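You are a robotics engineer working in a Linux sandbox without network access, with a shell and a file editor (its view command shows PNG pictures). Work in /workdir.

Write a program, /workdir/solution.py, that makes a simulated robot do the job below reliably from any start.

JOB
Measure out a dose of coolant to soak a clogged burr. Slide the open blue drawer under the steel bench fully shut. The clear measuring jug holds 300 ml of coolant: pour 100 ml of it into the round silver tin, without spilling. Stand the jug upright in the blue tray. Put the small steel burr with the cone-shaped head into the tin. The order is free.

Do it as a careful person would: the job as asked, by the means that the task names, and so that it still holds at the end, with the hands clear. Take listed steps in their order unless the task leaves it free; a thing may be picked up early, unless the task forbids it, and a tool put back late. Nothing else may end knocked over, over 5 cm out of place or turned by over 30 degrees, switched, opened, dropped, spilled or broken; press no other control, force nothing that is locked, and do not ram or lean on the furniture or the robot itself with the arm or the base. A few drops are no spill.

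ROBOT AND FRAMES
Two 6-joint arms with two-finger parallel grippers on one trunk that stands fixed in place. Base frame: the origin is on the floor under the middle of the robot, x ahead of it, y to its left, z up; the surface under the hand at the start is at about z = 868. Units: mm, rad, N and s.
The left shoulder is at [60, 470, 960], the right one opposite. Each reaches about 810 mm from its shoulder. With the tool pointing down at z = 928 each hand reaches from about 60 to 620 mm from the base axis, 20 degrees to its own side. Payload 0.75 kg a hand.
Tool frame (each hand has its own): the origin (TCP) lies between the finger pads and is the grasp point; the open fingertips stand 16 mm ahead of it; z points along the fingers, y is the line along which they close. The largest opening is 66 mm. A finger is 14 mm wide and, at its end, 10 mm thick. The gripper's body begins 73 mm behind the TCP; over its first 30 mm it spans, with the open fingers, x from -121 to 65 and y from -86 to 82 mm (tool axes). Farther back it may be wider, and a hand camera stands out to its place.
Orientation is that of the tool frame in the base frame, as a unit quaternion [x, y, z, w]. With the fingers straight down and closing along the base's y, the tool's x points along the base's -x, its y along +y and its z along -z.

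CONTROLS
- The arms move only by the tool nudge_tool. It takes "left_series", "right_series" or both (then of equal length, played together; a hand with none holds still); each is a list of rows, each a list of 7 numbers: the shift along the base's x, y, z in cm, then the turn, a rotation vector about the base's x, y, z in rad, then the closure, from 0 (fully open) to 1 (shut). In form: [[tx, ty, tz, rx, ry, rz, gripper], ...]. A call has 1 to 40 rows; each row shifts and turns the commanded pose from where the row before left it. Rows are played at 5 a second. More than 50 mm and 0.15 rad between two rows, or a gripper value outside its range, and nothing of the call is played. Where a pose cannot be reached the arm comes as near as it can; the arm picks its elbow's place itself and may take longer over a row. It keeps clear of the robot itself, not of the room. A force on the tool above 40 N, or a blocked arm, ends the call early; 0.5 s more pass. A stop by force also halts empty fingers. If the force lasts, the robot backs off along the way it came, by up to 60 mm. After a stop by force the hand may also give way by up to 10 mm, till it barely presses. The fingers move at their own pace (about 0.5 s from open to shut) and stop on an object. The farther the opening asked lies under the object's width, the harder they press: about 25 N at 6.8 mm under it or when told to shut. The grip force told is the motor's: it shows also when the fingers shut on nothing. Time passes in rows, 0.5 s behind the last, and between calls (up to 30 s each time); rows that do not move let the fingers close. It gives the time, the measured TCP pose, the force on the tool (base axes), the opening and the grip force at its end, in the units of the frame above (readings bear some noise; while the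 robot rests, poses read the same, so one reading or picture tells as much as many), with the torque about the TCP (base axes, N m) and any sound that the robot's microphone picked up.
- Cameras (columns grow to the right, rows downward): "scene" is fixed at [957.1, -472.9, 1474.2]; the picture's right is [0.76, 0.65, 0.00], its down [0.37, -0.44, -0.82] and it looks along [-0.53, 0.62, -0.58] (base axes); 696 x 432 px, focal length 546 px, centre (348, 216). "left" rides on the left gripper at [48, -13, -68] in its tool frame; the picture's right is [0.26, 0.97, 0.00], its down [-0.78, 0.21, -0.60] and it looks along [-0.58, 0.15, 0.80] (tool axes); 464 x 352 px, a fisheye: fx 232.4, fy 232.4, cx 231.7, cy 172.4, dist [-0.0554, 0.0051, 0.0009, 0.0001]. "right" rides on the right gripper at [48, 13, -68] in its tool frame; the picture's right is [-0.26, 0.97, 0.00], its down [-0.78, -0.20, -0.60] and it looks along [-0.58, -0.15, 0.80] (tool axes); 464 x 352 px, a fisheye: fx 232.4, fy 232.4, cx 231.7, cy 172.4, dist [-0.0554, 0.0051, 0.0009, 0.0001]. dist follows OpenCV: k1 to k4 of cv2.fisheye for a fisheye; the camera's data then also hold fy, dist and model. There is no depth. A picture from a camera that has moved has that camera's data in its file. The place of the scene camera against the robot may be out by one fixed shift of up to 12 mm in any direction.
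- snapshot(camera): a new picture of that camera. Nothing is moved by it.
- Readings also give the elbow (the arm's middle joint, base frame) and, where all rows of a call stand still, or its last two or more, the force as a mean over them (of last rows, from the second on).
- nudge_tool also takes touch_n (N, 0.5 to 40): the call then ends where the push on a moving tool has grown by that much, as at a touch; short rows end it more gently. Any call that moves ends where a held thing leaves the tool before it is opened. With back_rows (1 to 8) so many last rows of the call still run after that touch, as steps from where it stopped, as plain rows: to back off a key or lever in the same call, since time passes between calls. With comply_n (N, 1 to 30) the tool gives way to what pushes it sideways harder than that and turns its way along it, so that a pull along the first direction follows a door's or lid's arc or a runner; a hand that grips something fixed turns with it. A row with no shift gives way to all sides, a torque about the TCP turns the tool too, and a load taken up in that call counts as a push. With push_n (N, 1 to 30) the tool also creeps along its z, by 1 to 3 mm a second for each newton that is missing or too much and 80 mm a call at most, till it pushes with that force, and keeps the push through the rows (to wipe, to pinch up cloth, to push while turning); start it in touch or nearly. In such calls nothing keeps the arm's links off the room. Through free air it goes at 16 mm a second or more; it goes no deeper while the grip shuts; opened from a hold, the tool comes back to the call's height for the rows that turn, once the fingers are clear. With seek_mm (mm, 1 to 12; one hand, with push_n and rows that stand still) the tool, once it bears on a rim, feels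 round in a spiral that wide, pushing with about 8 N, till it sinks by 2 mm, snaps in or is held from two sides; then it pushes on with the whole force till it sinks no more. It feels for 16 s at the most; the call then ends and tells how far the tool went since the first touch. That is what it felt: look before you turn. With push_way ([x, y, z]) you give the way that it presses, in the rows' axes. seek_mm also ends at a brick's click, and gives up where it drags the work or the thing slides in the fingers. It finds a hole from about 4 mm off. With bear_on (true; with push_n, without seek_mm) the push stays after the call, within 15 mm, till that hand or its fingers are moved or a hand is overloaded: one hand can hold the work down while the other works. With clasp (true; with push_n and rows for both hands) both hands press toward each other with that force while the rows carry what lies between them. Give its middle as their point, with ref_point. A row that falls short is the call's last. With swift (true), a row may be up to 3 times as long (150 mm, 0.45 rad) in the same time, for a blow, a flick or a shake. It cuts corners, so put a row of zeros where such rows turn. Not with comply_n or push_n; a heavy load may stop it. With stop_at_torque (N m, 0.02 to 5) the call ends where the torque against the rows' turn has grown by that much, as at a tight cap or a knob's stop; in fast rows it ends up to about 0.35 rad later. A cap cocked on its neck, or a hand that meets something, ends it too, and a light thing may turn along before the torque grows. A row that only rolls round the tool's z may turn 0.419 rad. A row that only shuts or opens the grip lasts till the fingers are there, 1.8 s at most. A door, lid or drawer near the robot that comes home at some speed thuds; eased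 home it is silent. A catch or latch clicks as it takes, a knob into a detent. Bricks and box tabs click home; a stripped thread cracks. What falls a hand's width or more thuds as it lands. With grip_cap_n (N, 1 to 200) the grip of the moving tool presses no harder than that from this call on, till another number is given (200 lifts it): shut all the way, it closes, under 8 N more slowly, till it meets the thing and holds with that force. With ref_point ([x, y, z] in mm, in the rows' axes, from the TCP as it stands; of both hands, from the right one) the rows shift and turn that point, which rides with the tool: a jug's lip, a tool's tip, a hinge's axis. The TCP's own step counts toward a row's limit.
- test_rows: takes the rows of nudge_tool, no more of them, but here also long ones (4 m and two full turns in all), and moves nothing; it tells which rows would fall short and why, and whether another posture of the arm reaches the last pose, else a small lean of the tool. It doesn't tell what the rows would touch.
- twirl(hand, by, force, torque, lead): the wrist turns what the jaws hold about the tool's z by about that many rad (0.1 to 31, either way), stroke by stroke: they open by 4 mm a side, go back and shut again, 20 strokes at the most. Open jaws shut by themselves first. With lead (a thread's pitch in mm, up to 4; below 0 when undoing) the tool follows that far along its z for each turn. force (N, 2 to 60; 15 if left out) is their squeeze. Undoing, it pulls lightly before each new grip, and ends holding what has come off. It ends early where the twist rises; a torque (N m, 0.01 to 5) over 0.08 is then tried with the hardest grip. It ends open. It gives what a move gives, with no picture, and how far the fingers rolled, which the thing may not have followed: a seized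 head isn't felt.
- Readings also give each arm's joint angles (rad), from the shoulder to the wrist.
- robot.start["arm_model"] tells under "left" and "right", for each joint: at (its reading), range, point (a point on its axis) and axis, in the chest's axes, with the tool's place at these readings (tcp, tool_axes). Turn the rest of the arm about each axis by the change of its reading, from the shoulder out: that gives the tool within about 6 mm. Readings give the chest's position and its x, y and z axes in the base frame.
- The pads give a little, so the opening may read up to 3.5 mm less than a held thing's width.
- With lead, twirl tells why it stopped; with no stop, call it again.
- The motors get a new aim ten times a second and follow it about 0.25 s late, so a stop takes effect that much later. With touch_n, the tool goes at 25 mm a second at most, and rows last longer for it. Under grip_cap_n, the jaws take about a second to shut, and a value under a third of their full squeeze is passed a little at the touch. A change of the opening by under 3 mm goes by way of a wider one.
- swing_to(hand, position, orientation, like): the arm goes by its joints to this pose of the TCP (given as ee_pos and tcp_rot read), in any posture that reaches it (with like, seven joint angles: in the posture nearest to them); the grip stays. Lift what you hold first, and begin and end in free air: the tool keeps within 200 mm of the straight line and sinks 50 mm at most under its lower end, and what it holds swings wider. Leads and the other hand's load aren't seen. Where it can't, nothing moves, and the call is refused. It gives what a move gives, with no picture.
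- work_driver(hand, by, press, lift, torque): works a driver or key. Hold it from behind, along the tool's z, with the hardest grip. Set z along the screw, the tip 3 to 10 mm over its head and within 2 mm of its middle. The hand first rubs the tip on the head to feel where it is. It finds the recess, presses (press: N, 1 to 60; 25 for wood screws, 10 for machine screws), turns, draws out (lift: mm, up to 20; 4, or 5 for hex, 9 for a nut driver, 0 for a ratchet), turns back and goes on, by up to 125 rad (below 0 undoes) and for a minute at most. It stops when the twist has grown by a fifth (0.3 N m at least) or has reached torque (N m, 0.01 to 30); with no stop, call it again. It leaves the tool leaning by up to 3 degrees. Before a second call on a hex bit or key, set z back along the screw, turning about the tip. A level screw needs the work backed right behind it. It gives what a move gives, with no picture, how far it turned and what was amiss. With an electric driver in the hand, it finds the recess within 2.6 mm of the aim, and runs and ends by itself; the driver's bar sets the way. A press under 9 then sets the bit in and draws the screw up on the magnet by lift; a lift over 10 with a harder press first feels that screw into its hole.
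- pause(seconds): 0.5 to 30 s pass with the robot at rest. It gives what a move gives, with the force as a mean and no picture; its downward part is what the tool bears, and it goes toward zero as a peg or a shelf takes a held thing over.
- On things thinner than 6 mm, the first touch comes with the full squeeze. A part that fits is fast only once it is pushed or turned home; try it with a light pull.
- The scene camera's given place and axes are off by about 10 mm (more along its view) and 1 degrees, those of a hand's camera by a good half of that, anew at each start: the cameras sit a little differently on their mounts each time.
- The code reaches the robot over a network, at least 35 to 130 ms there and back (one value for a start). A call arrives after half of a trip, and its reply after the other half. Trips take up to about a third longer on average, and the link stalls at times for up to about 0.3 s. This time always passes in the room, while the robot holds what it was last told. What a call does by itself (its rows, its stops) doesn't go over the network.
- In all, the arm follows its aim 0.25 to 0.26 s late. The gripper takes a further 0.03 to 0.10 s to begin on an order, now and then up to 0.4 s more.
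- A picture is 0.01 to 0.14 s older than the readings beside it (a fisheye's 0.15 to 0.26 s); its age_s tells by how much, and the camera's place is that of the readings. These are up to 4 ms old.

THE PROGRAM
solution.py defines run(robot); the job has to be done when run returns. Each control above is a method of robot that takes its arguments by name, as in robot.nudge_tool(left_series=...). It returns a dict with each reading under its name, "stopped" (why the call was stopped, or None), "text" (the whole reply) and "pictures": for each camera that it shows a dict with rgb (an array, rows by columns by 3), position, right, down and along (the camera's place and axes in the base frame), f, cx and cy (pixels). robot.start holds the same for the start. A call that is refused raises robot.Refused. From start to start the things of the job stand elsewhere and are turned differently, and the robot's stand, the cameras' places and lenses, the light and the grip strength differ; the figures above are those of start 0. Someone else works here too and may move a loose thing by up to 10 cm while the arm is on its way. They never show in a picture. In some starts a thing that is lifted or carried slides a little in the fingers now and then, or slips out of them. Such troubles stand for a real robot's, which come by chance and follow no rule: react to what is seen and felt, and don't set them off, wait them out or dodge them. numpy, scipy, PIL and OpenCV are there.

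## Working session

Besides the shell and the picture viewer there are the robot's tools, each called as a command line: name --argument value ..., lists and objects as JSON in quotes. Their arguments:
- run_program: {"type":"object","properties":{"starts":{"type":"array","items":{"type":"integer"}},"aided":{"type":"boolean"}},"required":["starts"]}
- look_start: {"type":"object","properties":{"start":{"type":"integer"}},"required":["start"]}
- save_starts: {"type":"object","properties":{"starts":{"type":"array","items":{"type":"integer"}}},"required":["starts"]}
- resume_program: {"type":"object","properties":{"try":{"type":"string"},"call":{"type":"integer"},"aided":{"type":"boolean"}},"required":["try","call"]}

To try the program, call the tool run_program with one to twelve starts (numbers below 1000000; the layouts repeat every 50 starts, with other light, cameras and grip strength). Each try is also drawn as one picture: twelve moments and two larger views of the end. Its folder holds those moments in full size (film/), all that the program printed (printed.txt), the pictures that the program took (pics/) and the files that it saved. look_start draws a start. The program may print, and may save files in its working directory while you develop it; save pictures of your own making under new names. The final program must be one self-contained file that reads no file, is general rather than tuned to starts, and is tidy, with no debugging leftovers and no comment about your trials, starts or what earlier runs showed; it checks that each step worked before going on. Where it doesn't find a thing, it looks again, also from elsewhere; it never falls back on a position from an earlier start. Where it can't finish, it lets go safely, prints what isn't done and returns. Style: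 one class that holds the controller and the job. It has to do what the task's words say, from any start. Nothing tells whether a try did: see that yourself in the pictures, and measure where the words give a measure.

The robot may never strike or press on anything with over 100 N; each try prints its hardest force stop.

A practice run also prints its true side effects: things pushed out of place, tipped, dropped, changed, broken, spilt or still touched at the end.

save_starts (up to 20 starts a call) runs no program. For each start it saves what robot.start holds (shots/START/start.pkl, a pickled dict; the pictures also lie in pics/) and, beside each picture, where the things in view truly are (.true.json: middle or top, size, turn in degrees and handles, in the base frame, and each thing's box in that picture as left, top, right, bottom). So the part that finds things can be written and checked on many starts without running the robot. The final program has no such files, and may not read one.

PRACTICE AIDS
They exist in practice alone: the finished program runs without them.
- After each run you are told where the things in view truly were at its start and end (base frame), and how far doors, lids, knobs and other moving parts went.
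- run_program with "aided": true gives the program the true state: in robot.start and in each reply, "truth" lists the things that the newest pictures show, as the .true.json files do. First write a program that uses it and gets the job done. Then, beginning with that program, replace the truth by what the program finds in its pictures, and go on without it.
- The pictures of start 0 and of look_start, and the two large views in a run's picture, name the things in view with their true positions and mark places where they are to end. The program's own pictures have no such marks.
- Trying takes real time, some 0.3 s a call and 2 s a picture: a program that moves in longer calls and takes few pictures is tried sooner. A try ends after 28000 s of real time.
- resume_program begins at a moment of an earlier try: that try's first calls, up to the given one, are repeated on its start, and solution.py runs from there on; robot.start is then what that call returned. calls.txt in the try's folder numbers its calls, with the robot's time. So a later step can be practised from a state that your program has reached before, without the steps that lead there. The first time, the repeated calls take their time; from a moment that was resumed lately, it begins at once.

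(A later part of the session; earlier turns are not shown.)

```bash
cd /workdir; ls; ls runs src dev; wc -l src/*
```

```text
__pycache__
dev
pics
runs
shots
solution.py
src
start0
dev:
a.png
b.png
boxfit.py
build.sh
common.py
dbg.py
e1.py
e2.py
e3.py
e4.py
e5.py
geo.py
jug.png
kin.py
lib0.py
m0.png
m1.png
m2.png
m3.png
m4.png
m5.png
m6.png
mounts.pkl
p1.py
p2.py
p3.py
plan0.py
r1.py
t1.py
t10.py
t2.py
t3.py
t4.py
t5.py
t6.py
t7.py
t8.py
t9.py
tin.png
vis.py

runs:
002_start1
004_start7
005_start7
006_start7
007_start7
008_start7
009_start12
009_start7
010_start7
011_start7
012_start25
012_start26

src:
a_base.py
b_shapes.py
c_vision.py
d_outlines.py
e_find.py
m_motion.py
  143 src/a_base.py
   38 src/b_shapes.py
  107 src/c_vision.py
  130 src/d_outlines.py
   56 src/e_find.py
  193 src/m_motion.py
  667 total
```

```bash
cd /workdir; cat src/a_base.py src/b_shapes.py src/c_vision.py
```

```text
"""Shut the drawer, put the burr into the tin, pour 100 ml of coolant, stand the jug in the tray."""
import cv2
import numpy as np
from scipy.spatial.distance import cdist
from scipy.spatial.transform import Rotation

rad = np.radians
UP = np.array([0.0, 0.0, 1.0])
HANDS = ("left", "right")
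OTHER = {"left": "right", "right": "left"}
BENCH = 880.0
PLATE = (175.0, 835.0)      # front edge and top of the plate that the arms stand on


# ---------------------------------------------------------------- rotations

def turn(vector):
    return cv2.Rodrigues(np.asarray(vector, float))[0]


def turn_of(matrix):
    return Rotation.from_matrix(matrix).as_rotvec()


def about_y(a):
    c, s = np.cos(a), np.sin(a)
    return np.array([[c, 0, s], [0, 1, 0], [-s, 0, c]])


def about_z(a):
    c, s = np.cos(a), np.sin(a)
    return np.array([[c, -s, 0], [s, c, 0], [0, 0, 1]])


def heading(a):
    return np.array([np.cos(a), np.sin(a), 0.0])


def bearing(v):
    return np.arctan2(v[1], v[0])


def wrap(a):
    return (a + np.pi) % (2 * np.pi) - np.pi


def unit(v):
    return v / (np.linalg.norm(v, axis=-1, keepdims=True) + 1e-9)


def tool_axes(azimuth, lean, roll=0.0):
    """Tool frame whose fingers lean from straight down toward an azimuth."""
    return about_z(azimuth) @ about_y(np.pi - lean) @ about_z(roll)


def compose(a, b):
    """The pose b, given in the frame of the pose a, in the base frame. A pose is (position, axes)."""
    return a[0] + a[1] @ b[0], a[1] @ b[1]


def invert(a):
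    return -a[0] @ a[1], a[1].T


def shifted(pose, by):
    return pose[0] + by, pose[1]


def blend(a, b, t):
    """The pose at the share t of the way between two poses."""
    return a[0] + (b[0] - a[0]) * t, turn(turn_of(b[1] @ a[1].T) * t) @ a[1]


# ---------------------------------------------------------------- the arms

SHOULDER = {"left": np.array([60.0, 470.0, 960.0]), "right": np.array([60.0, -470.0, 960.0])}
SENSE = {"left": -1, "right": 1}
UPPER_ARM = np.array([59.6, 0.0, 300.0])
FOREARM, HAND = 300.0, 199.8
LOW = rad([-80, -70, 24, -150, 9, -170])        # the working range, inside the joints' own
HIGH = rad([110, 66, 150, 150, 122, 170])


def chain(hand, q):
    """Joint axes, a point on each of them, and the tool's pose."""
    s = SENSE[hand]
    waist = about_z(s * q[0])
    upper = waist @ about_y(q[1])
    fore = upper @ about_y(q[2])
    rolled = fore @ about_z(s * q[3])
    axes = rolled @ about_y(q[4]) @ about_z(s * q[5])
    elbow = SHOULDER[hand] + upper @ UPPER_ARM
    wrist = elbow + FOREARM * fore[:, 2]
    lines = np.array([s * UP, waist[:, 1], waist[:, 1], s * fore[:, 2], rolled[:, 1], s * axes[:, 2]])
    points = np.array([SHOULDER[hand], SHOULDER[hand], elbow, wrist, wrist, wrist])
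    return lines, points, (wrist + HAND * axes[:, 2], axes)


def forward(hand, q):
    return chain(hand, q)[2]


def inverse(hand, pose):
    """Joint angles for a pose, with the elbow up and the wrist bent down; None if there are none."""
    position, axes = pose
    s = SENSE[hand]
    w = position - HAND * axes[:, 2] - SHOULDER[hand]
    upper, kink = np.linalg.norm(UPPER_ARM), np.arctan2(UPPER_ARM[0], UPPER_ARM[2])
    cosine = (w @ w - upper ** 2 - FOREARM ** 2) / (2 * upper * FOREARM)
    if abs(cosine) > 1:
        return None
    bend, waist = np.arccos(cosine), bearing(w)
    lift = (np.arctan2(np.hypot(w[0], w[1]), w[2]) - kink
            - np.arctan2(FOREARM * np.sin(bend), upper + FOREARM * cosine))
    m = (about_z(waist) @ about_y(lift + bend + kink)).T @ axes
    q = np.array([s * waist, lift, bend + kink, s * np.arctan2(m[1, 2], m[0, 2]),
                  np.arccos(np.clip(m[2, 2], -1, 1)), s * np.arctan2(m[2, 1], -m[2, 0])])
    return q if leeway(q) > 0 else None


def leeway(q):
    """The least angle that any joint has left, or -1 for a pose out of reach."""
    return -1.0 if q is None else np.minimum(q - LOW, HIGH - q).min()


def trace(hand, poses, q):
    """Joint angles along closely spaced poses, or None where the arm cannot follow them smoothly."""
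    path = []
    for pose in poses:
        before, q = q, inverse(hand, pose)
        if q is None or np.abs(q - before).max() > 0.7:
            return None
        path.append(q)
    return path


def joint_line(a, b):
    return list(np.linspace(a, b, int(np.abs(b - a).max() / 0.08) + 2)[1:])


def straight(a, b, step=20.0, twist=0.12):
    count = int(max(np.linalg.norm(b[0] - a[0]) / step, np.linalg.norm(turn_of(b[1] @ a[1].T)) / twist)) + 1
    return [blend(a, b, k / count) for k in range(1, count + 1)]


# ---------------------------------------------------------------- room to move, reckoned with balls (x, y, z, radius)

FINGER = np.array([[3, 2, 12, 4], [3, 5, 2, 7], [3, 8, -12, 11], [3, 11, -30, 16], [15, 13, -54, 16], [-9, 13, -54, 16]])
GRIPPER = np.array([*([3, y, -94, 32] for y in (-62, -31, 0, 31, 62)), [56, 0, -80, 22], [-85, 0, -118, 42],
                    [0, 0, -140, 45], [0, 0, -185, 45]])
JUG_BALLS = np.array([[0, 0, 40, 52], [0, 0, 100, 60], [-60, 0, 135, 14], [94, 0, 30, 12],
                      *([38 * np.cos(a), 38 * np.sin(a), 11, 11] for a in np.arange(8) * np.pi / 4)])


def placed(balls, pose):
    return np.column_stack([pose[0] + balls[:, :3] @ pose[1].T, balls[:, 3]])


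def arm_balls(hand, q, opening):
    _, points, tool = chain(hand, q)
    finger = FINGER + [0, opening / 2, 0, 0]
    links = np.vstack([np.linspace(points[0], points[2], 5)[2:], np.linspace(points[2], points[3], 6)[1:]])
    return np.vstack([placed(np.vstack([finger, finger * [1, -1, 1, 1], GRIPPER]), tool),
                      np.column_stack([links, np.full(len(links), 45)])])


def gap(balls, *beyond):
    """The least gap between balls and a solid, from how far their middles lie beyond its faces."""
    beyond = np.array(beyond)
    return (np.linalg.norm(np.maximum(beyond, 0), axis=0) + np.minimum(beyond.max(axis=0), 0) - balls[:, 3]).min()


def gap_to(balls, name, pose):
    x, y, z = ((balls[:, :3] - pose[0]) @ pose[1]).T
    if name == "tin":
        return gap(balls, np.hypot(x, y) - 45, z - 50)
    if name == "tray":
        return gap(balls, np.abs(x) - 200, np.abs(y) - 125, z - 40)
    if name == "jug":
        return min(gap(balls, np.hypot(x, y) - 48 - 0.085 * z, z - 145), gap(balls, np.abs(x - 13) - 87, np.abs(y) - 12, z - 145))
    return gap(balls, -x, z)


# ---------------------------------------------------------------- pictures

def blur(image, sigma):
    return cv2.GaussianBlur(image, (0, 0), sigma)


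def make_view(picture):
    """A picture with its camera, its colour channels and a field that tells how its edges run."""
    level = np.log(blur(picture["rgb"].astype(np.float32), 0.7) + 25)
    light = level.mean(axis=2)
    green = blur(level[..., 1] - (level[..., 0] + level[..., 2]) / 2, 0.8)
    slope = sum(cv2.Scharr(c, -1, 1, 0, scale=1 / 32) ** 2 - cv2.Scharr(c, -1, 0, 1, scale=1 / 32) ** 2
                + 2j * cv2.Scharr(c, -1, 1, 0, scale=1 / 32) * cv2.Scharr(c, -1, 0, 1, scale=1 / 32)
                for c in (light, 2.5 * green))
    edges = np.dstack([slope.real, slope.imag]).astype(np.float32)
    edges /= (2 * blur(np.abs(slope).astype(np.float32), 2.0) + 0.006 ** 2)[..., None]
    free = np.ones(light.shape, np.float32)
    if picture.get("model") == "fisheye":
        row, column = np.indices(light.shape)
        free[np.hypot(column - picture["cx"], row - picture["cy"]) > 0.97 * picture["f"]] = 0
    axes = Rotation.from_matrix([picture["right"], picture["down"], picture["along"]]).as_matrix()
    return dict(picture, eye=np.array(picture["position"], float), axes=axes, light=light, green=green,
                edges=edges, free=free)


def project(view, points):
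    x, y, z = np.moveaxis((points - view["eye"]) @ view["axes"].T, -1, 0)
    if view.get("model") == "fisheye":
        r = np.hypot(x, y) + 1e-9
        angle = np.arctan2(r, z)
        scale = angle * np.polyval([*view["dist"][::-1], 1], angle ** 2) / r
    else:
        scale = 1 / np.maximum(z, 1)
    return np.stack([view["f"] * scale * x + view["cx"], view.get("fy", view["f"]) * scale * y + view["cy"]], -1)


def sample(image, pixels):
    """Values of an image at pixel positions; zero outside it."""
    row = np.clip(pixels, -99, 9999).astype(np.float32).reshape(1, -1, 2)
    parts = [cv2.remap(image, row[:, k:k + 30000], None, cv2.INTER_LINEAR) for k in range(0, row.shape[1], 30000)]
    return np.hstack(parts).reshape(pixels.shape[:-1] + image.shape[2:])


def across(view, points, tangents):
    """Pixels of an outline's points, and the directions across the outline there."""
    pixels = project(view, points)
    along = unit(project(view, points + tangents) - pixels)
    return pixels, along[..., ::-1] * [1, -1]


def agreement(edges, pixels, normals):
    """How well the picture's edges run along an outline: about 1 on an edge, 0 off it."""
    field, (x, y) = sample(edges, pixels), np.moveaxis(normals, -1, 0)
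    return field[..., 0] * (x * x - y * y) + field[..., 1] * 2 * x * y


def fit(view, outline, pose, spread, reaches=(6, 4, 3, 2, 1.5, 1.2)):
    """Pull a thing's outline onto the picture's edges; give its pose and how well it lies on them.

    outline(eye) gives points and tangents in the thing's frame; spread tells how far the pose may be
    out along and about the base axes.
    """
    position, axes = pose
    offsets = np.arange(-14, 14.1, 0.5)
    gone = np.zeros(6)
    for reach in reaches:
        arms, tangents = (part @ axes.T for part in outline((view["eye"] - position) @ axes))
        pixels, normals = across(view, position + arms, tangents)
        profile = agreement(view["edges"], pixels[:, None] + offsets[:, None] * normals[:, None], normals[:, None])
        before, here, after = profile[:, :-2], profile[:, 1:-1], profile[:, 2:]
        merit = np.where((here > before) & (here >= after), here, 0) * np.exp(-0.5 * (offsets[1:-1] / reach) ** 2)
        rows, best = np.arange(len(arms)), merit.argmax(axis=1)
        a, b, c = before[rows, best], here[rows, best], after[rows, best]
        miss = offsets[1 + best] + 0.25 * (a - c) / np.minimum(a - 2 * b + c, -1e-6)
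        strength = np.clip(merit[rows, best], 0, 1)
        pull = np.stack([((project(view, position + arms + d) - pixels) * normals).sum(1) for d in np.eye(3)], 1)
        jacobian, step = np.hstack([pull, np.cross(arms, pull)]), np.zeros(6)
        for tolerance in (reach, reach / 2, reach / 3):
            weight = 0.3 * strength / (1 + ((miss - jacobian @ step) / tolerance) ** 2)
            step = np.linalg.solve(jacobian.T * weight @ jacobian + np.diag(spread ** -2.0),
                                   jacobian.T @ (weight * miss) - gone / spread ** 2)
        position, axes, gone = position + step[:3], turn(step[3:]) @ axes, gone + step
    return (position, axes), match(view, outline, (position, axes))


def match(view, outline, pose):
    """Mean agreement over the part of an outline that is in view; little in view counts against it."""
    arms, tangents = (part @ pose[1].T for part in outline((view["eye"] - pose[0]) @ pose[1]))
    pixels, normals = across(view, pose[0] + arms, tangents)
    return agreement(view["edges"], pixels, normals).sum() / max(sample(view["free"], pixels).sum(), 0.7 * len(arms))


def arc(radius, z, start=0.0, end=2 * np.pi, count=48):
    a = start + (end - start) * (np.arange(count) + 0.5) / count
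    return (np.stack([radius * np.cos(a), radius * np.sin(a), np.full(count, z)], 1),
            np.stack([-np.sin(a), np.cos(a), 0 * a], 1))


def line(a, b, count):
    a, b = np.array(a, float), np.array(b, float)
    return a + np.outer((np.arange(count) + 0.5) / count, b - a), np.tile(unit(b - a), (count, 1))


def joined(parts):
    return np.vstack([p[0] for p in parts]), np.vstack([p[1] for p in parts])
```

```bash
cd /workdir; cat src/d_outlines.py src/e_find.py
```

```text
# ---------------------------------------------------------------- outlines of the things

def finger_outline(eye=None):
    """Edges of the open fingers that the hand's camera sees, in the tool frame."""
    return joined([part for s in (1, -1) for part in (
        line([-1.2, 32.5 * s, 16], [-17.3, 36.8 * s, -29], 16), line([-1.2, 32.5 * s, 16], [8.4, 32.5 * s, 16], 6),
        line([8.4, 34.5 * s, 16], [14.6, 46.9 * s, -14], 16))])


def flanks(eye, foot, top, height, count):
    """The two sides and the near edge of the foot of a round vessel, where the eye sees them."""
    facing = bearing(eye)
    cosine = (foot + (top - foot) * eye[2] / height) / np.hypot(eye[0], eye[1])
    if cosine > 0.97:
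        return []
    half = np.arccos(cosine)
    sides = [line(foot * heading(a), top * heading(a) + height * UP, count) for a in (facing - half, facing + half)]
    return sides + [arc(foot, 0, facing - half, facing + half, 14)]


def mount_error(view, tool):
    """How far a hand's camera sits from its given place, told by where it sees the open fingers."""
    points, tangents = (part @ tool[1].T for part in finger_outline())
    shifts = np.mgrid[-16:17:2, -16:17:2, -33:34:3].reshape(3, -1).T @ view["axes"]
    score = agreement(blur(view["edges"], 2), *across(view, tool[0] + shifts[:, None] + points, tangents)).mean(1)
    seen, score = fit(view, finger_outline, (tool[0] + shifts[score.argmax()], tool[1]),
                      np.array([8, 8, 8, 0.01, 0.01, 0.01]), (4, 3, 2, 1.5, 1.2))
    return view["axes"] @ (tool[0] - seen[0]), score


def cover_fingers(view, tool, opening):
    """Leave the hand's own fingers out of its camera's view."""
    for s in (1, -1):
        corners = np.array([[-2.5, -1, 18], [10, -1, 18], [10, 4, 18], [17, 17, -14], [22, 42, -42], [8, 70, -66],
                            [-60, 40, -90], [-34, 6, -66]]) * [1, s, 1] + [0, s * opening / 2, 0]
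        border = joined([line(a, b, 12) for a, b in zip(corners, np.roll(corners, -1, 0))])[0]
        cv2.fillPoly(view["free"], [project(view, tool[0] + border @ tool[1].T).round().astype(np.int32)], 0)
    view["edges"] *= view["free"][..., None]


def tin_outline(eye):
    return joined([arc(42.3, 50), *flanks(eye, 42.8, 42.8, 50, 8)])


def jug_body(eye, level):
    """What shows of the jug however it is turned; level is the height of the coolant in it."""
    return joined([arc(47.3 + 0.089 * level, level), arc(59.5, 145, count=40), *flanks(eye, 47.7, 60.8, 145, 18)])


def jug_handle(eye):
    """The handle, a bent bar of oval section along the jug's +x, and the spout opposite."""
    knots = np.array([[62, 132], [76, 132], [88, 128], [94.5, 118], [96, 104], [95.5, 80], [95, 55], [94, 30]])
    r, z = (np.interp(np.arange(0, 7, 0.33), np.arange(8), column) for column in knots.T)
    middle = np.stack([r, 0 * r, z], 1)
    along = unit(np.gradient(middle, axis=0))
    side, face = unit(np.cross(along, eye - middle)), np.cross(along, [0, 1, 0])
    a, b = 4.0 * (side * face).sum(1), 11.5 * side[:, 1]
    offset = (4.0 * a[:, None] * face + 11.5 * np.outer(b, [0, 1, 0])) / np.hypot(a, b)[:, None]
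    angle = np.linspace(-0.5, 0.5, 14)
    radius = -59.5 - 13 * np.exp(-0.5 * (angle / 0.25) ** 2)
    spout = np.stack([radius * np.cos(angle), radius * np.sin(angle), np.full(14, 145)], 1)
    return joined([(middle + offset, along), (middle - offset, along), (spout, unit(np.gradient(spout, axis=0)))])


def jug_outline(eye, level):
    points, tangents = jug_body(eye, level)
    plain = (points[:, 2] < 110) | (points[:, 0] > -50)
    return joined([(points[plain], tangents[plain]), jug_handle(eye)])


# ---------------------------------------------------------------- finding the things

def bench_grid(near, span, step):
    return np.mgrid[-span:span + 1:step, -span:span + 1:step, 0:1].reshape(3, -1).T + [near[0], near[1], BENCH]


def peaks(places, score, count, apart):
    """The best places that lie well apart."""
    found, score = [], score.copy()
    for _ in range(count):
        found.append(places[score.argmax()])
        score[np.linalg.norm(places - found[-1], axis=1) < apart] = -9
    return found


def ring_means(view, channel, places, radii, z):
    """Means of a channel on rings about each of many places."""
    means = []
    for radius in radii:
        pixels = project(view, places[:, None] + arc(radius, z, count=10)[0])
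        free = sample(view["free"], pixels)
        means.append((sample(view[channel], pixels) * free).sum(1) / (free.sum(1) + 0.01))
    return means


def find_round(view, outline, radius, z, near, span, prior):
    """The best fit of a vessel that stands on the bench and shows a circle of this radius at this height."""
    places = bench_grid(near, span, 5)
    points, tangents = arc(radius, z, count=28)
    score = agreement(blur(view["edges"], 1.5), *across(view, places[:, None] + points, tangents)).mean(1)
    starts = peaks(places, score + prior(places), 4, 25)
    fits = [fit(view, outline, (place, np.eye(3)), STANDING) for place in starts]
    return max(((pose, score + prior(pose[0][None])[0]) for pose, score in fits), key=lambda f: f[1])


STANDING = np.array([20, 20, 10, 0.05, 0.05, 1e-3])


def find_tin(view, near, span):
    def not_coolant(places):
        inner, outer = ring_means(view, "light", places, (30, 62), 50)
        return -np.clip(3 * (inner - outer), 0, 0.4)
    return find_round(view, tin_outline, 42.3, 50, near, span, not_coolant)


def find_jug(view, near, span, level):
    def greenish(places):
        inner, outer = ring_means(view, "green", places, (35, 85), level)
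        return np.clip(15 * (inner - outer) - 0.3, -0.4, 0)
    return find_round(view, lambda eye: jug_body(eye, level), 47.3 + 0.089 * level, level, near, span, greenish)


def turn_scores(view, pose):
    """For each turn of the jug, degree by degree, how well the picture shows the handle there."""
    parts = [(axes, *jug_handle((view["eye"] - pose[0]) @ axes))
             for axes in (pose[1] @ about_z(a) for a in rad(np.arange(0, 360, 2)))]
    points, tangents = np.array([p @ axes.T for axes, p, t in parts]), np.array([t @ axes.T for axes, p, t in parts])
    return agreement(blur(view["edges"], 0.6), *across(view, pose[0] + points, tangents)).mean(1)


def burr_outline(eye):
    """The burr lies along its x with the cone ahead."""
    side, lift = unit(np.cross([1, 0, 0], eye)), 4.5 * UP
    parts = [line(lift + [-25, 0, 0] - 3 * side, lift + [-25, 0, 0] + 3 * side, 2)]
    for s in (side, -side):
        parts += [line(lift + [-24, 0, 0] + 3 * s, lift + [7, 0, 0] + 3 * s, 12),
                  line(lift + [10, 0, 0] + 5.5 * s, lift + [25, 0, 0] + s, 9)]
    return joined(parts)


def find_burr(view, near, span):
    """Look for the head as a small dark spot, then for the shank that goes with it."""
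    places = bench_grid(near, span, 3) + 5 * UP
    pixels = project(view, places[:, None] + np.vstack([[0, 0, 0], arc(15, 0, count=10)[0]]))
    light = sample(view["light"], pixels)
    spot = (np.sort(light[:, 1:], axis=1)[:, 2] - light[:, 0]) * (sample(view["free"], pixels).min(axis=1) > 0.5)
    edges, found = blur(view["edges"], 0.6), []
    for head in peaks(places, spot, 12, 20):
        poses = [(head - 5 * UP - 15 * heading(a), about_z(a)) for a in rad(np.arange(0, 360, 10))]
        start = max(poses, key=lambda pose: match(dict(view, edges=edges), burr_outline, pose))
        pose, score = fit(view, burr_outline, start, np.array([5, 5, 5, 1e-3, 1e-3, 0.2]), (2, 1.5, 1.2, 1))
        around = project(view, pose[0] + (arc(1, 0)[0] * [40, 17, 1]) @ pose[1].T)
        clutter = np.minimum(np.linalg.norm(sample(view["edges"], around), axis=-1), 0.5).mean()
        found.append((pose, score - clutter + min(spot[np.linalg.norm(places - head, axis=1).argmin()] - 0.3, 0)))
    return max(found, key=lambda f: f[1])


def paint(view):
    """Masks of the tray's sky blue, of the drawers' violet blue, and of what is plainly neither."""
    r, g, b = np.moveaxis(np.log(blur(view["rgb"].astype(np.float32), 1.0) + 10), -1, 0)
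    cast = view["light"] > np.percentile(view["light"], 60)
    cast &= np.abs(b - r) < 0.25
    g, b = g - np.median((g - r)[cast]), b - np.median((b - r)[cast])
    blue, sky = b - r > 0.35, g - r > 0.25 * (b - r)
    plain = (b - r < 0.2) & (view["light"] > np.median(view["light"][cast]) - 0.45)
    return (view["free"] * mask for mask in (blue & sky, blue & ~sky, plain))


def find_tray(views):
    """Middle and turn of the rectangle that covers the most blue and the least bare bench."""
    places = bench_grid([600, 200], 600, 10).reshape(121, 121, 3)
    votes, seen = 0, 0
    for view in views:
        sky, _, plain = paint(view)
        pixels = project(view, places + 22 * UP)
        votes, seen = votes + sample(sky - plain, pixels), seen + sample(sky + plain, pixels)
    votes, offsets = votes / np.maximum(seen, 1), bench_grid([0, 0], 250, 10).reshape(51, 51, 3)
    best = (None, 0.0)
    for axes in (about_z(a) for a in rad(np.arange(0, 180, 3))):
        inside = np.clip(([210, 135] - np.abs(offsets @ axes)[..., :2]) / 10, 0, 1).prod(axis=2)
        cover = cv2.filter2D(votes, -1, inside / inside.sum(), borderType=cv2.BORDER_CONSTANT)
        if cover.max() > best[1]:
            best = ((places.reshape(-1, 3)[cover.argmax()], axes), cover.max())
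    return best
```

```bash
cd /workdir; cat src/m_motion.py; cat dev/dbg.py dev/p3.py; cat dev/build.sh
```

```text
class Job:
    """The controller of the two arms and their cameras, and the steps of the job."""

    def __init__(self, robot):
        self.robot = robot
        self.state = dict(robot.start)
        self.grip = dict.fromkeys(HANDS, 0.0)
        self.aim = {h: self.joints(h) for h in HANDS}       # where the joints are meant to be
        self.sent = {h: self.pose(h) for h in HANDS}        # the pose last commanded
        self.bias = {h: np.zeros(6) for h in HANDS}         # learnt remainder of the joints' lag
        self.way = {h: np.zeros(6) for h in HANDS}          # direction in which each joint last moved
        self.held = dict.fromkeys(HANDS)                    # pose of the jug in the tool frame
        self.weight = dict.fromkeys(HANDS, 0.0)             # what a hand bears of the jug, in N
        self.mount = dict.fromkeys(HANDS)                   # error of a hand camera's given place
        self.camera = {h: compose(invert(self.pose(h)), (view["eye"], view["axes"].T))
                       for h in HANDS for view in [make_view(robot.start["pictures"][h])]}
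        self.where = {"bench": (np.array([280.0, 0, BENCH]), np.eye(3))}

    # ------------------------------------------------------------ moving the soft arms

    def call(self, control, **arguments):
        reply = getattr(self.robot, control)(**arguments)
        self.state.update(reply)
        return reply

    def joints(self, hand):
        return np.delete(self.state[hand + "_joint angles"], 2)

    def pose(self, hand):
        return (np.array(self.state[hand + "_ee_pos"], float),
                Rotation.from_quat(self.state[hand + "_tcp_rot"]).as_matrix())

    def width(self, hand):
        return self.state[hand + "_grip_width"]

    def lag(self, hand, q, way):
        """How far each joint's command has to lead, against friction and the weight of a load."""
        lines, points, tool = chain(hand, q)
        reach = np.linalg.norm((points[3] - points[0])[:2]) / 500
        friction = rad([0.15, 0.25 + 0.9 * reach, 0.5, 0.3, 0.35, 0.1])
        sag = rad([0, -1.1 * reach, 0, 0, 0, 0])
        if self.held[hand] is not None:
            jug = compose(tool, self.held[hand])
            torque = np.sum(np.cross(jug[0] + 40 * jug[1][:, 2] - points, -self.weight[hand] * UP) * lines, axis=1)
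            sag = sag - torque / 1000 / [100, 200, 100, 25, 30, 15]
        return sag + friction * way

    def play(self, hand, poses, **options):
        """Send commanded poses as rows; tell why the arm did not get there, if it did not."""
        rows = []
        for pose in poses:
            for step in straight(self.sent[hand], pose, 45, 0.14):
                shift, twist = step[0] - self.sent[hand][0], turn_of(step[1] @ self.sent[hand][1].T)
                rows.append([*(shift / 10).tolist(), *twist.tolist(), self.grip[hand]])
                self.sent[hand] = step
        for first in range(0, len(rows), 40):
            reply = self.call("nudge_tool", **{hand + "_series": rows[first:first + 40]}, **options)
            if reply["stopped"] or "out of reach" in reply["text"]:
                return reply["stopped"] or "out of reach"
        return None

    def follow(self, hand, path, speed=100.0, learn=True):
        """Lead the joints through a list of angles, at a speed of the tool in mm/s."""
        start = self.joints(hand)
        knots = np.array([self.aim[hand], *path])
        poses = [forward(hand, q) for q in knots]
        length = np.cumsum([0] + [max(np.linalg.norm(b[0] - a[0]), 220 * np.abs(v - u).max(), 1e-3)
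                                  for a, b, u, v in zip(poses, poses[1:], knots, knots[1:])])
        count = int(length[-1] / (0.2 * speed) * 1.25) + 1
        t = np.linspace(0, 1, count + 1)
        eased = length[-1] * (t - 0.1 * np.sin(2 * np.pi * t))
        dense = np.array([np.interp(eased, length, column) for column in knots.T]).T
        way, commands = self.way[hand], []
        for before, q in zip([start, *dense[1:]], dense[1:]):
            way = np.clip(way + (q - before) / rad(0.2), -1, 1)
            commands.append(q + self.bias[hand] + self.lag(hand, q, way))
        stopped = self.play(hand, [forward(hand, q) for q in commands])
        self.aim[hand], self.way[hand] = knots[-1], way
        if stopped:
            self.resync(hand)
        elif learn:
            self.bias[hand] = self.bias[hand] + np.clip(knots[-1] - self.joints(hand), -0.03, 0.03)
        return stopped

    def settle(self, hand, tolerance=2.0, rounds=4):
        """Work off what the joints still lack of their aim."""
        for _ in range(rounds):
            (position, axes), (wanted, wanted_axes) = self.pose(hand), forward(hand, self.aim[hand])
            if max(np.linalg.norm(position - wanted), 120 * np.linalg.norm(turn_of(axes @ wanted_axes.T))) < tolerance:
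                return
            self.follow(hand, [self.aim[hand]])

    def resync(self, hand):
        """Put the robot's commanded pose in step with ours, where the arm now stands."""
        self.aim[hand], self.bias[hand], self.way[hand] = self.joints(hand), np.zeros(6), np.zeros(6)
        command = self.aim[hand] + self.lag(hand, self.aim[hand], self.way[hand])
        self.sent[hand] = position, axes = forward(hand, command)
        self.call("swing_to", hand=hand, position=position.tolist(),
                  orientation=Rotation.from_matrix(axes).as_quat().tolist(), like=np.insert(command, 2, 0).tolist())

    def move(self, hand, pose, speed=100.0, learn=True):
        """Move the tool along a straight line."""
        path = trace(hand, straight(forward(hand, self.aim[hand]), pose), self.aim[hand])
        if path is None:
            raise RuntimeError("a pose is out of the arm's reach")
        return self.follow(hand, path, speed, learn)

    def set_grip(self, hand, opening, **options):
        self.grip[hand] = float(np.clip(1 - opening / 66, 0, 1))
        self.play(hand, [self.sent[hand]] * 2, **options)

    # ------------------------------------------------------------ finding a free way

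    def balls(self, hand, q, opening=None):
        balls = arm_balls(hand, q, self.width(hand) if opening is None else opening)
        if self.held[hand] is None:
            return balls
        return np.vstack([balls, placed(JUG_BALLS, compose(forward(hand, q), self.held[hand]))])

    def clearance(self, hand, q, ignore=(), opening=None):
        """The least gap that an arm and its load leave to the things, the furniture and the other arm."""
        balls = self.balls(hand, q, opening)
        gaps = [gap_to(balls, name, pose) for name, pose in self.where.items() if name not in (*ignore, "burr")]
        gaps.append(gap(balls, balls[:, 0] - PLATE[0], balls[:, 2] - PLATE[1]))
        if "arm" not in ignore:
            other = self.balls(OTHER[hand], self.aim[OTHER[hand]])
            gaps.append((cdist(balls[:, :3], other[:, :3]) - balls[:, 3:] - other[:, 3]).min() - 25)
        return min(gaps)

    def route(self, hand, goal):
        """A free path of the joints to a goal, over the things if need be; None if there is none."""
        start = self.aim[hand]
        room = min(30, self.clearance(hand, start) - 3, self.clearance(hand, goal) - 3)

        def raised(q, rise):
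            position, axes = forward(hand, q)
            lifts = (inverse(hand, (position + rise * (UP - inward * heading(SENSE[hand] * q[0])), axes))
                     for inward in (0, 0.5, 1))
            return next((lift for lift in lifts if lift is not None), q - [0, rise / 500, 0, 0, 0, 0])

        def upright(q):
            return self.held[hand] is None or compose(forward(hand, q), self.held[hand])[1][2, 2] > np.cos(rad(50))

        for rise in (0, 40, 90, 150, 220):
            a, b = raised(start, rise), raised(goal, rise)
            ways = [joint_line(a, b)]
            if self.held[hand] is not None:
                ways.insert(0, trace(hand, straight(forward(hand, a), forward(hand, b)), a))
            for way in filter(None, ways):
                path = joint_line(start, a) + way + joint_line(b, goal)
                if all(self.clearance(hand, q) > room and upright(q) for q in path):
                    return path
        return None

    def travel(self, hand, goal):
        """Go to these joint angles through free air."""
        for _ in range(3):
            path = self.route(hand, goal)
            if path is None:
                break
            if not self.follow(hand, path, 200 if self.held[hand] is None else 90):
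                return
        raise RuntimeError(f"the {hand} arm found no free way")

    # ------------------------------------------------------------ looking

    def look(self, camera):
        """A new view; that of a hand is put right for its camera's mount and has the fingers left out."""
        return self.mend(camera, make_view(self.call("snapshot", camera=camera)["pictures"][camera]))

    def mend(self, camera, view):
        if camera in HANDS:
            tool = compose((view["eye"], view["axes"].T), invert(self.camera[camera]))
            if self.mount[camera] is None and self.width(camera) > 65:
                error, score = mount_error(view, tool)
                self.mount[camera] = error if score > 0.75 else None
            if self.mount[camera] is not None:
                view["eye"] = view["eye"] + self.mount[camera] @ view["axes"]
            cover_fingers(view, tool, self.width(camera))
        return view

    def lookout(self, hand, target, azimuth, elevation, distance, rolls=range(0, 360, 20)):
        """Joint angles from which a hand's camera sees a point so, clear of its fingers; None if there are none."""
        along = np.cos(elevation) * heading(azimuth) - np.sin(elevation) * UP
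        right = heading(azimuth - np.pi / 2)
        axes = np.column_stack([right, np.cross(along, right), along])
        poses = (compose((target - distance * along, axes @ about_z(rad(roll)) @ turn([-0.25, 0, 0])),
                         invert(self.camera[hand])) for roll in rolls)
        choices = [q for q in (inverse(hand, pose) for pose in poses) if leeway(q) > 0.04]
        choices.sort(key=lambda q: np.abs(q - self.aim[hand]).sum() - 6 * min(leeway(q), 0.3))
        return next((q for q in choices if self.clearance(hand, q) > 30), None)


# ======================= development only =======================
import pickle, time, traceback
np.set_printoptions(precision=1,suppress=True,linewidth=200)
class Dbg(Job):
    def __init__(s,robot):
        s.log=[]; s.T={}; s.mlog=[]; s.tag=''
        for t in robot.start.get('truth') or []: s.T[t['name']]=t
        super().__init__(robot); s.ncall=0
    def call(s,control,**a):
        r=super().call(control,**a); s.ncall=getattr(s,'ncall',0)+1
        for t in r.get('truth') or []: s.T[t['name']]=t
        if r.get('stopped'): print('STOPPED',s.ncall,control,r['stopped'])
        snd=[l for l in r.get('text','').split('\n') if 'sound' in l or 'heard' in l or 'short' in l]
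        if snd: print('TEXT',s.ncall,snd)
        if control=='snapshot':
            s.log.append(dict(pic=r['pictures'][a['camera']],cam=a['camera'],tag=s.tag,n=s.ncall,T=dict(s.T),mount=dict(s.mount),way={h:w.copy() for h,w in s.way.items()},held=dict(s.held),where=dict(s.where),read={k:v for k,v in s.state.items() if k.startswith(('left_','right_','time'))}))
        return r
    def follow(s,hand,path,*a,**k):
        b=s.bias[hand].copy(); q0=s.joints(hand); r=super().follow(hand,path,*a,**k)
        s.mlog.append(dict(hand=hand,aim=s.aim[hand].copy(),q0=q0,q=s.joints(hand),cmd=inverse(hand,s.sent[hand]),way=s.way[hand].copy(),load=(s.held[hand],s.weight[hand]),bias=b,tag=s.tag,n=s.ncall))
        return r
    def dump(s):
        pickle.dump(s.log,open('log.pkl','wb')); pickle.dump(s.mlog,open('mlog.pkl','wb'))
    def snap(s,c): return s.call('snapshot',camera=c)['pictures'][c]
    def rep(s,h,tag=''):
        p,R=s.pose(h); pc,Rc=forward(h,s.aim[h])
        print(f"{tag:8s} n={s.ncall} p={p.round()} e={(p-pc).round()} r={np.degrees(turn_of(R@Rc.T))} w={s.width(h)} q={np.degrees(s.joints(h)).round(0)}")
    def true_jug(s,show=True):
        j=s.T['measuring jug']; y=rad(j['yaw']); c=np.array(j['centre'])-13*heading(y); c[2]=880
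        if show: print('     JUG',j['centre'],'yaw',j['yaw'],'tilt',j['tilt'],j['foot_top_z'][0],j['handles'][0],{k:v for k,v in j.items() if k not in('name','centre','yaw','tilt','foot_top_z','handles','size','box')})
        return c,y
def run(robot):
    d=Dbg(robot)
    try: experiment(d)
    except Exception: traceback.print_exc(file=__import__('sys').stdout)
    d.dump()
def experiment(d):
    rng=np.random.default_rng(0)
    for h in HANDS: d.resync(h); d.mend(h,make_view(d.robot.start['pictures'][h])); print(h,d.mount[h])
    c,y=d.true_jug(); tin=np.array(d.T['offcut tin']['centre'],float)-25*UP
    d.where['jug']=(c,about_z(y)); d.where['tin']=(tin,np.eye(3)); r=d.T['raw tray']; d.where['tray']=(np.array(r['top'])-4*UP,about_z(rad(r['yaw'])))
    d.travel('left',inverse('left',(np.array([330,420,1120.]),tool_axes(0,rad(20)))))
    mid=(c+tin)/2+40*UP
    for h,n in (('right',22),('left',12)):
        k=0
        while k<n:
            q=d.lookout(h,mid,bearing(mid-SHOULDER[h])+rng.uniform(-1.5,1.5),rad(rng.uniform(30,75)),rng.uniform(200,330 if h=='right' else 420),[rng.uniform(0,360)])
            if q is None or d.route(h,q) is None: continue
            d.travel(h,q); d.rep(h,str(k)); d.look(h); k+=1
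        if h=='right': d.travel(h,inverse(h,(np.array([330,-480,1120.]),tool_axes(0,rad(20)))))
#!/bin/sh
# usage: build.sh [dev files...]  -> solution.py
cd /workdir; cat $(ls src/[a-y]_*.py) "$@" > solution.py; python -m py_compile solution.py && wc -l solution.py
```

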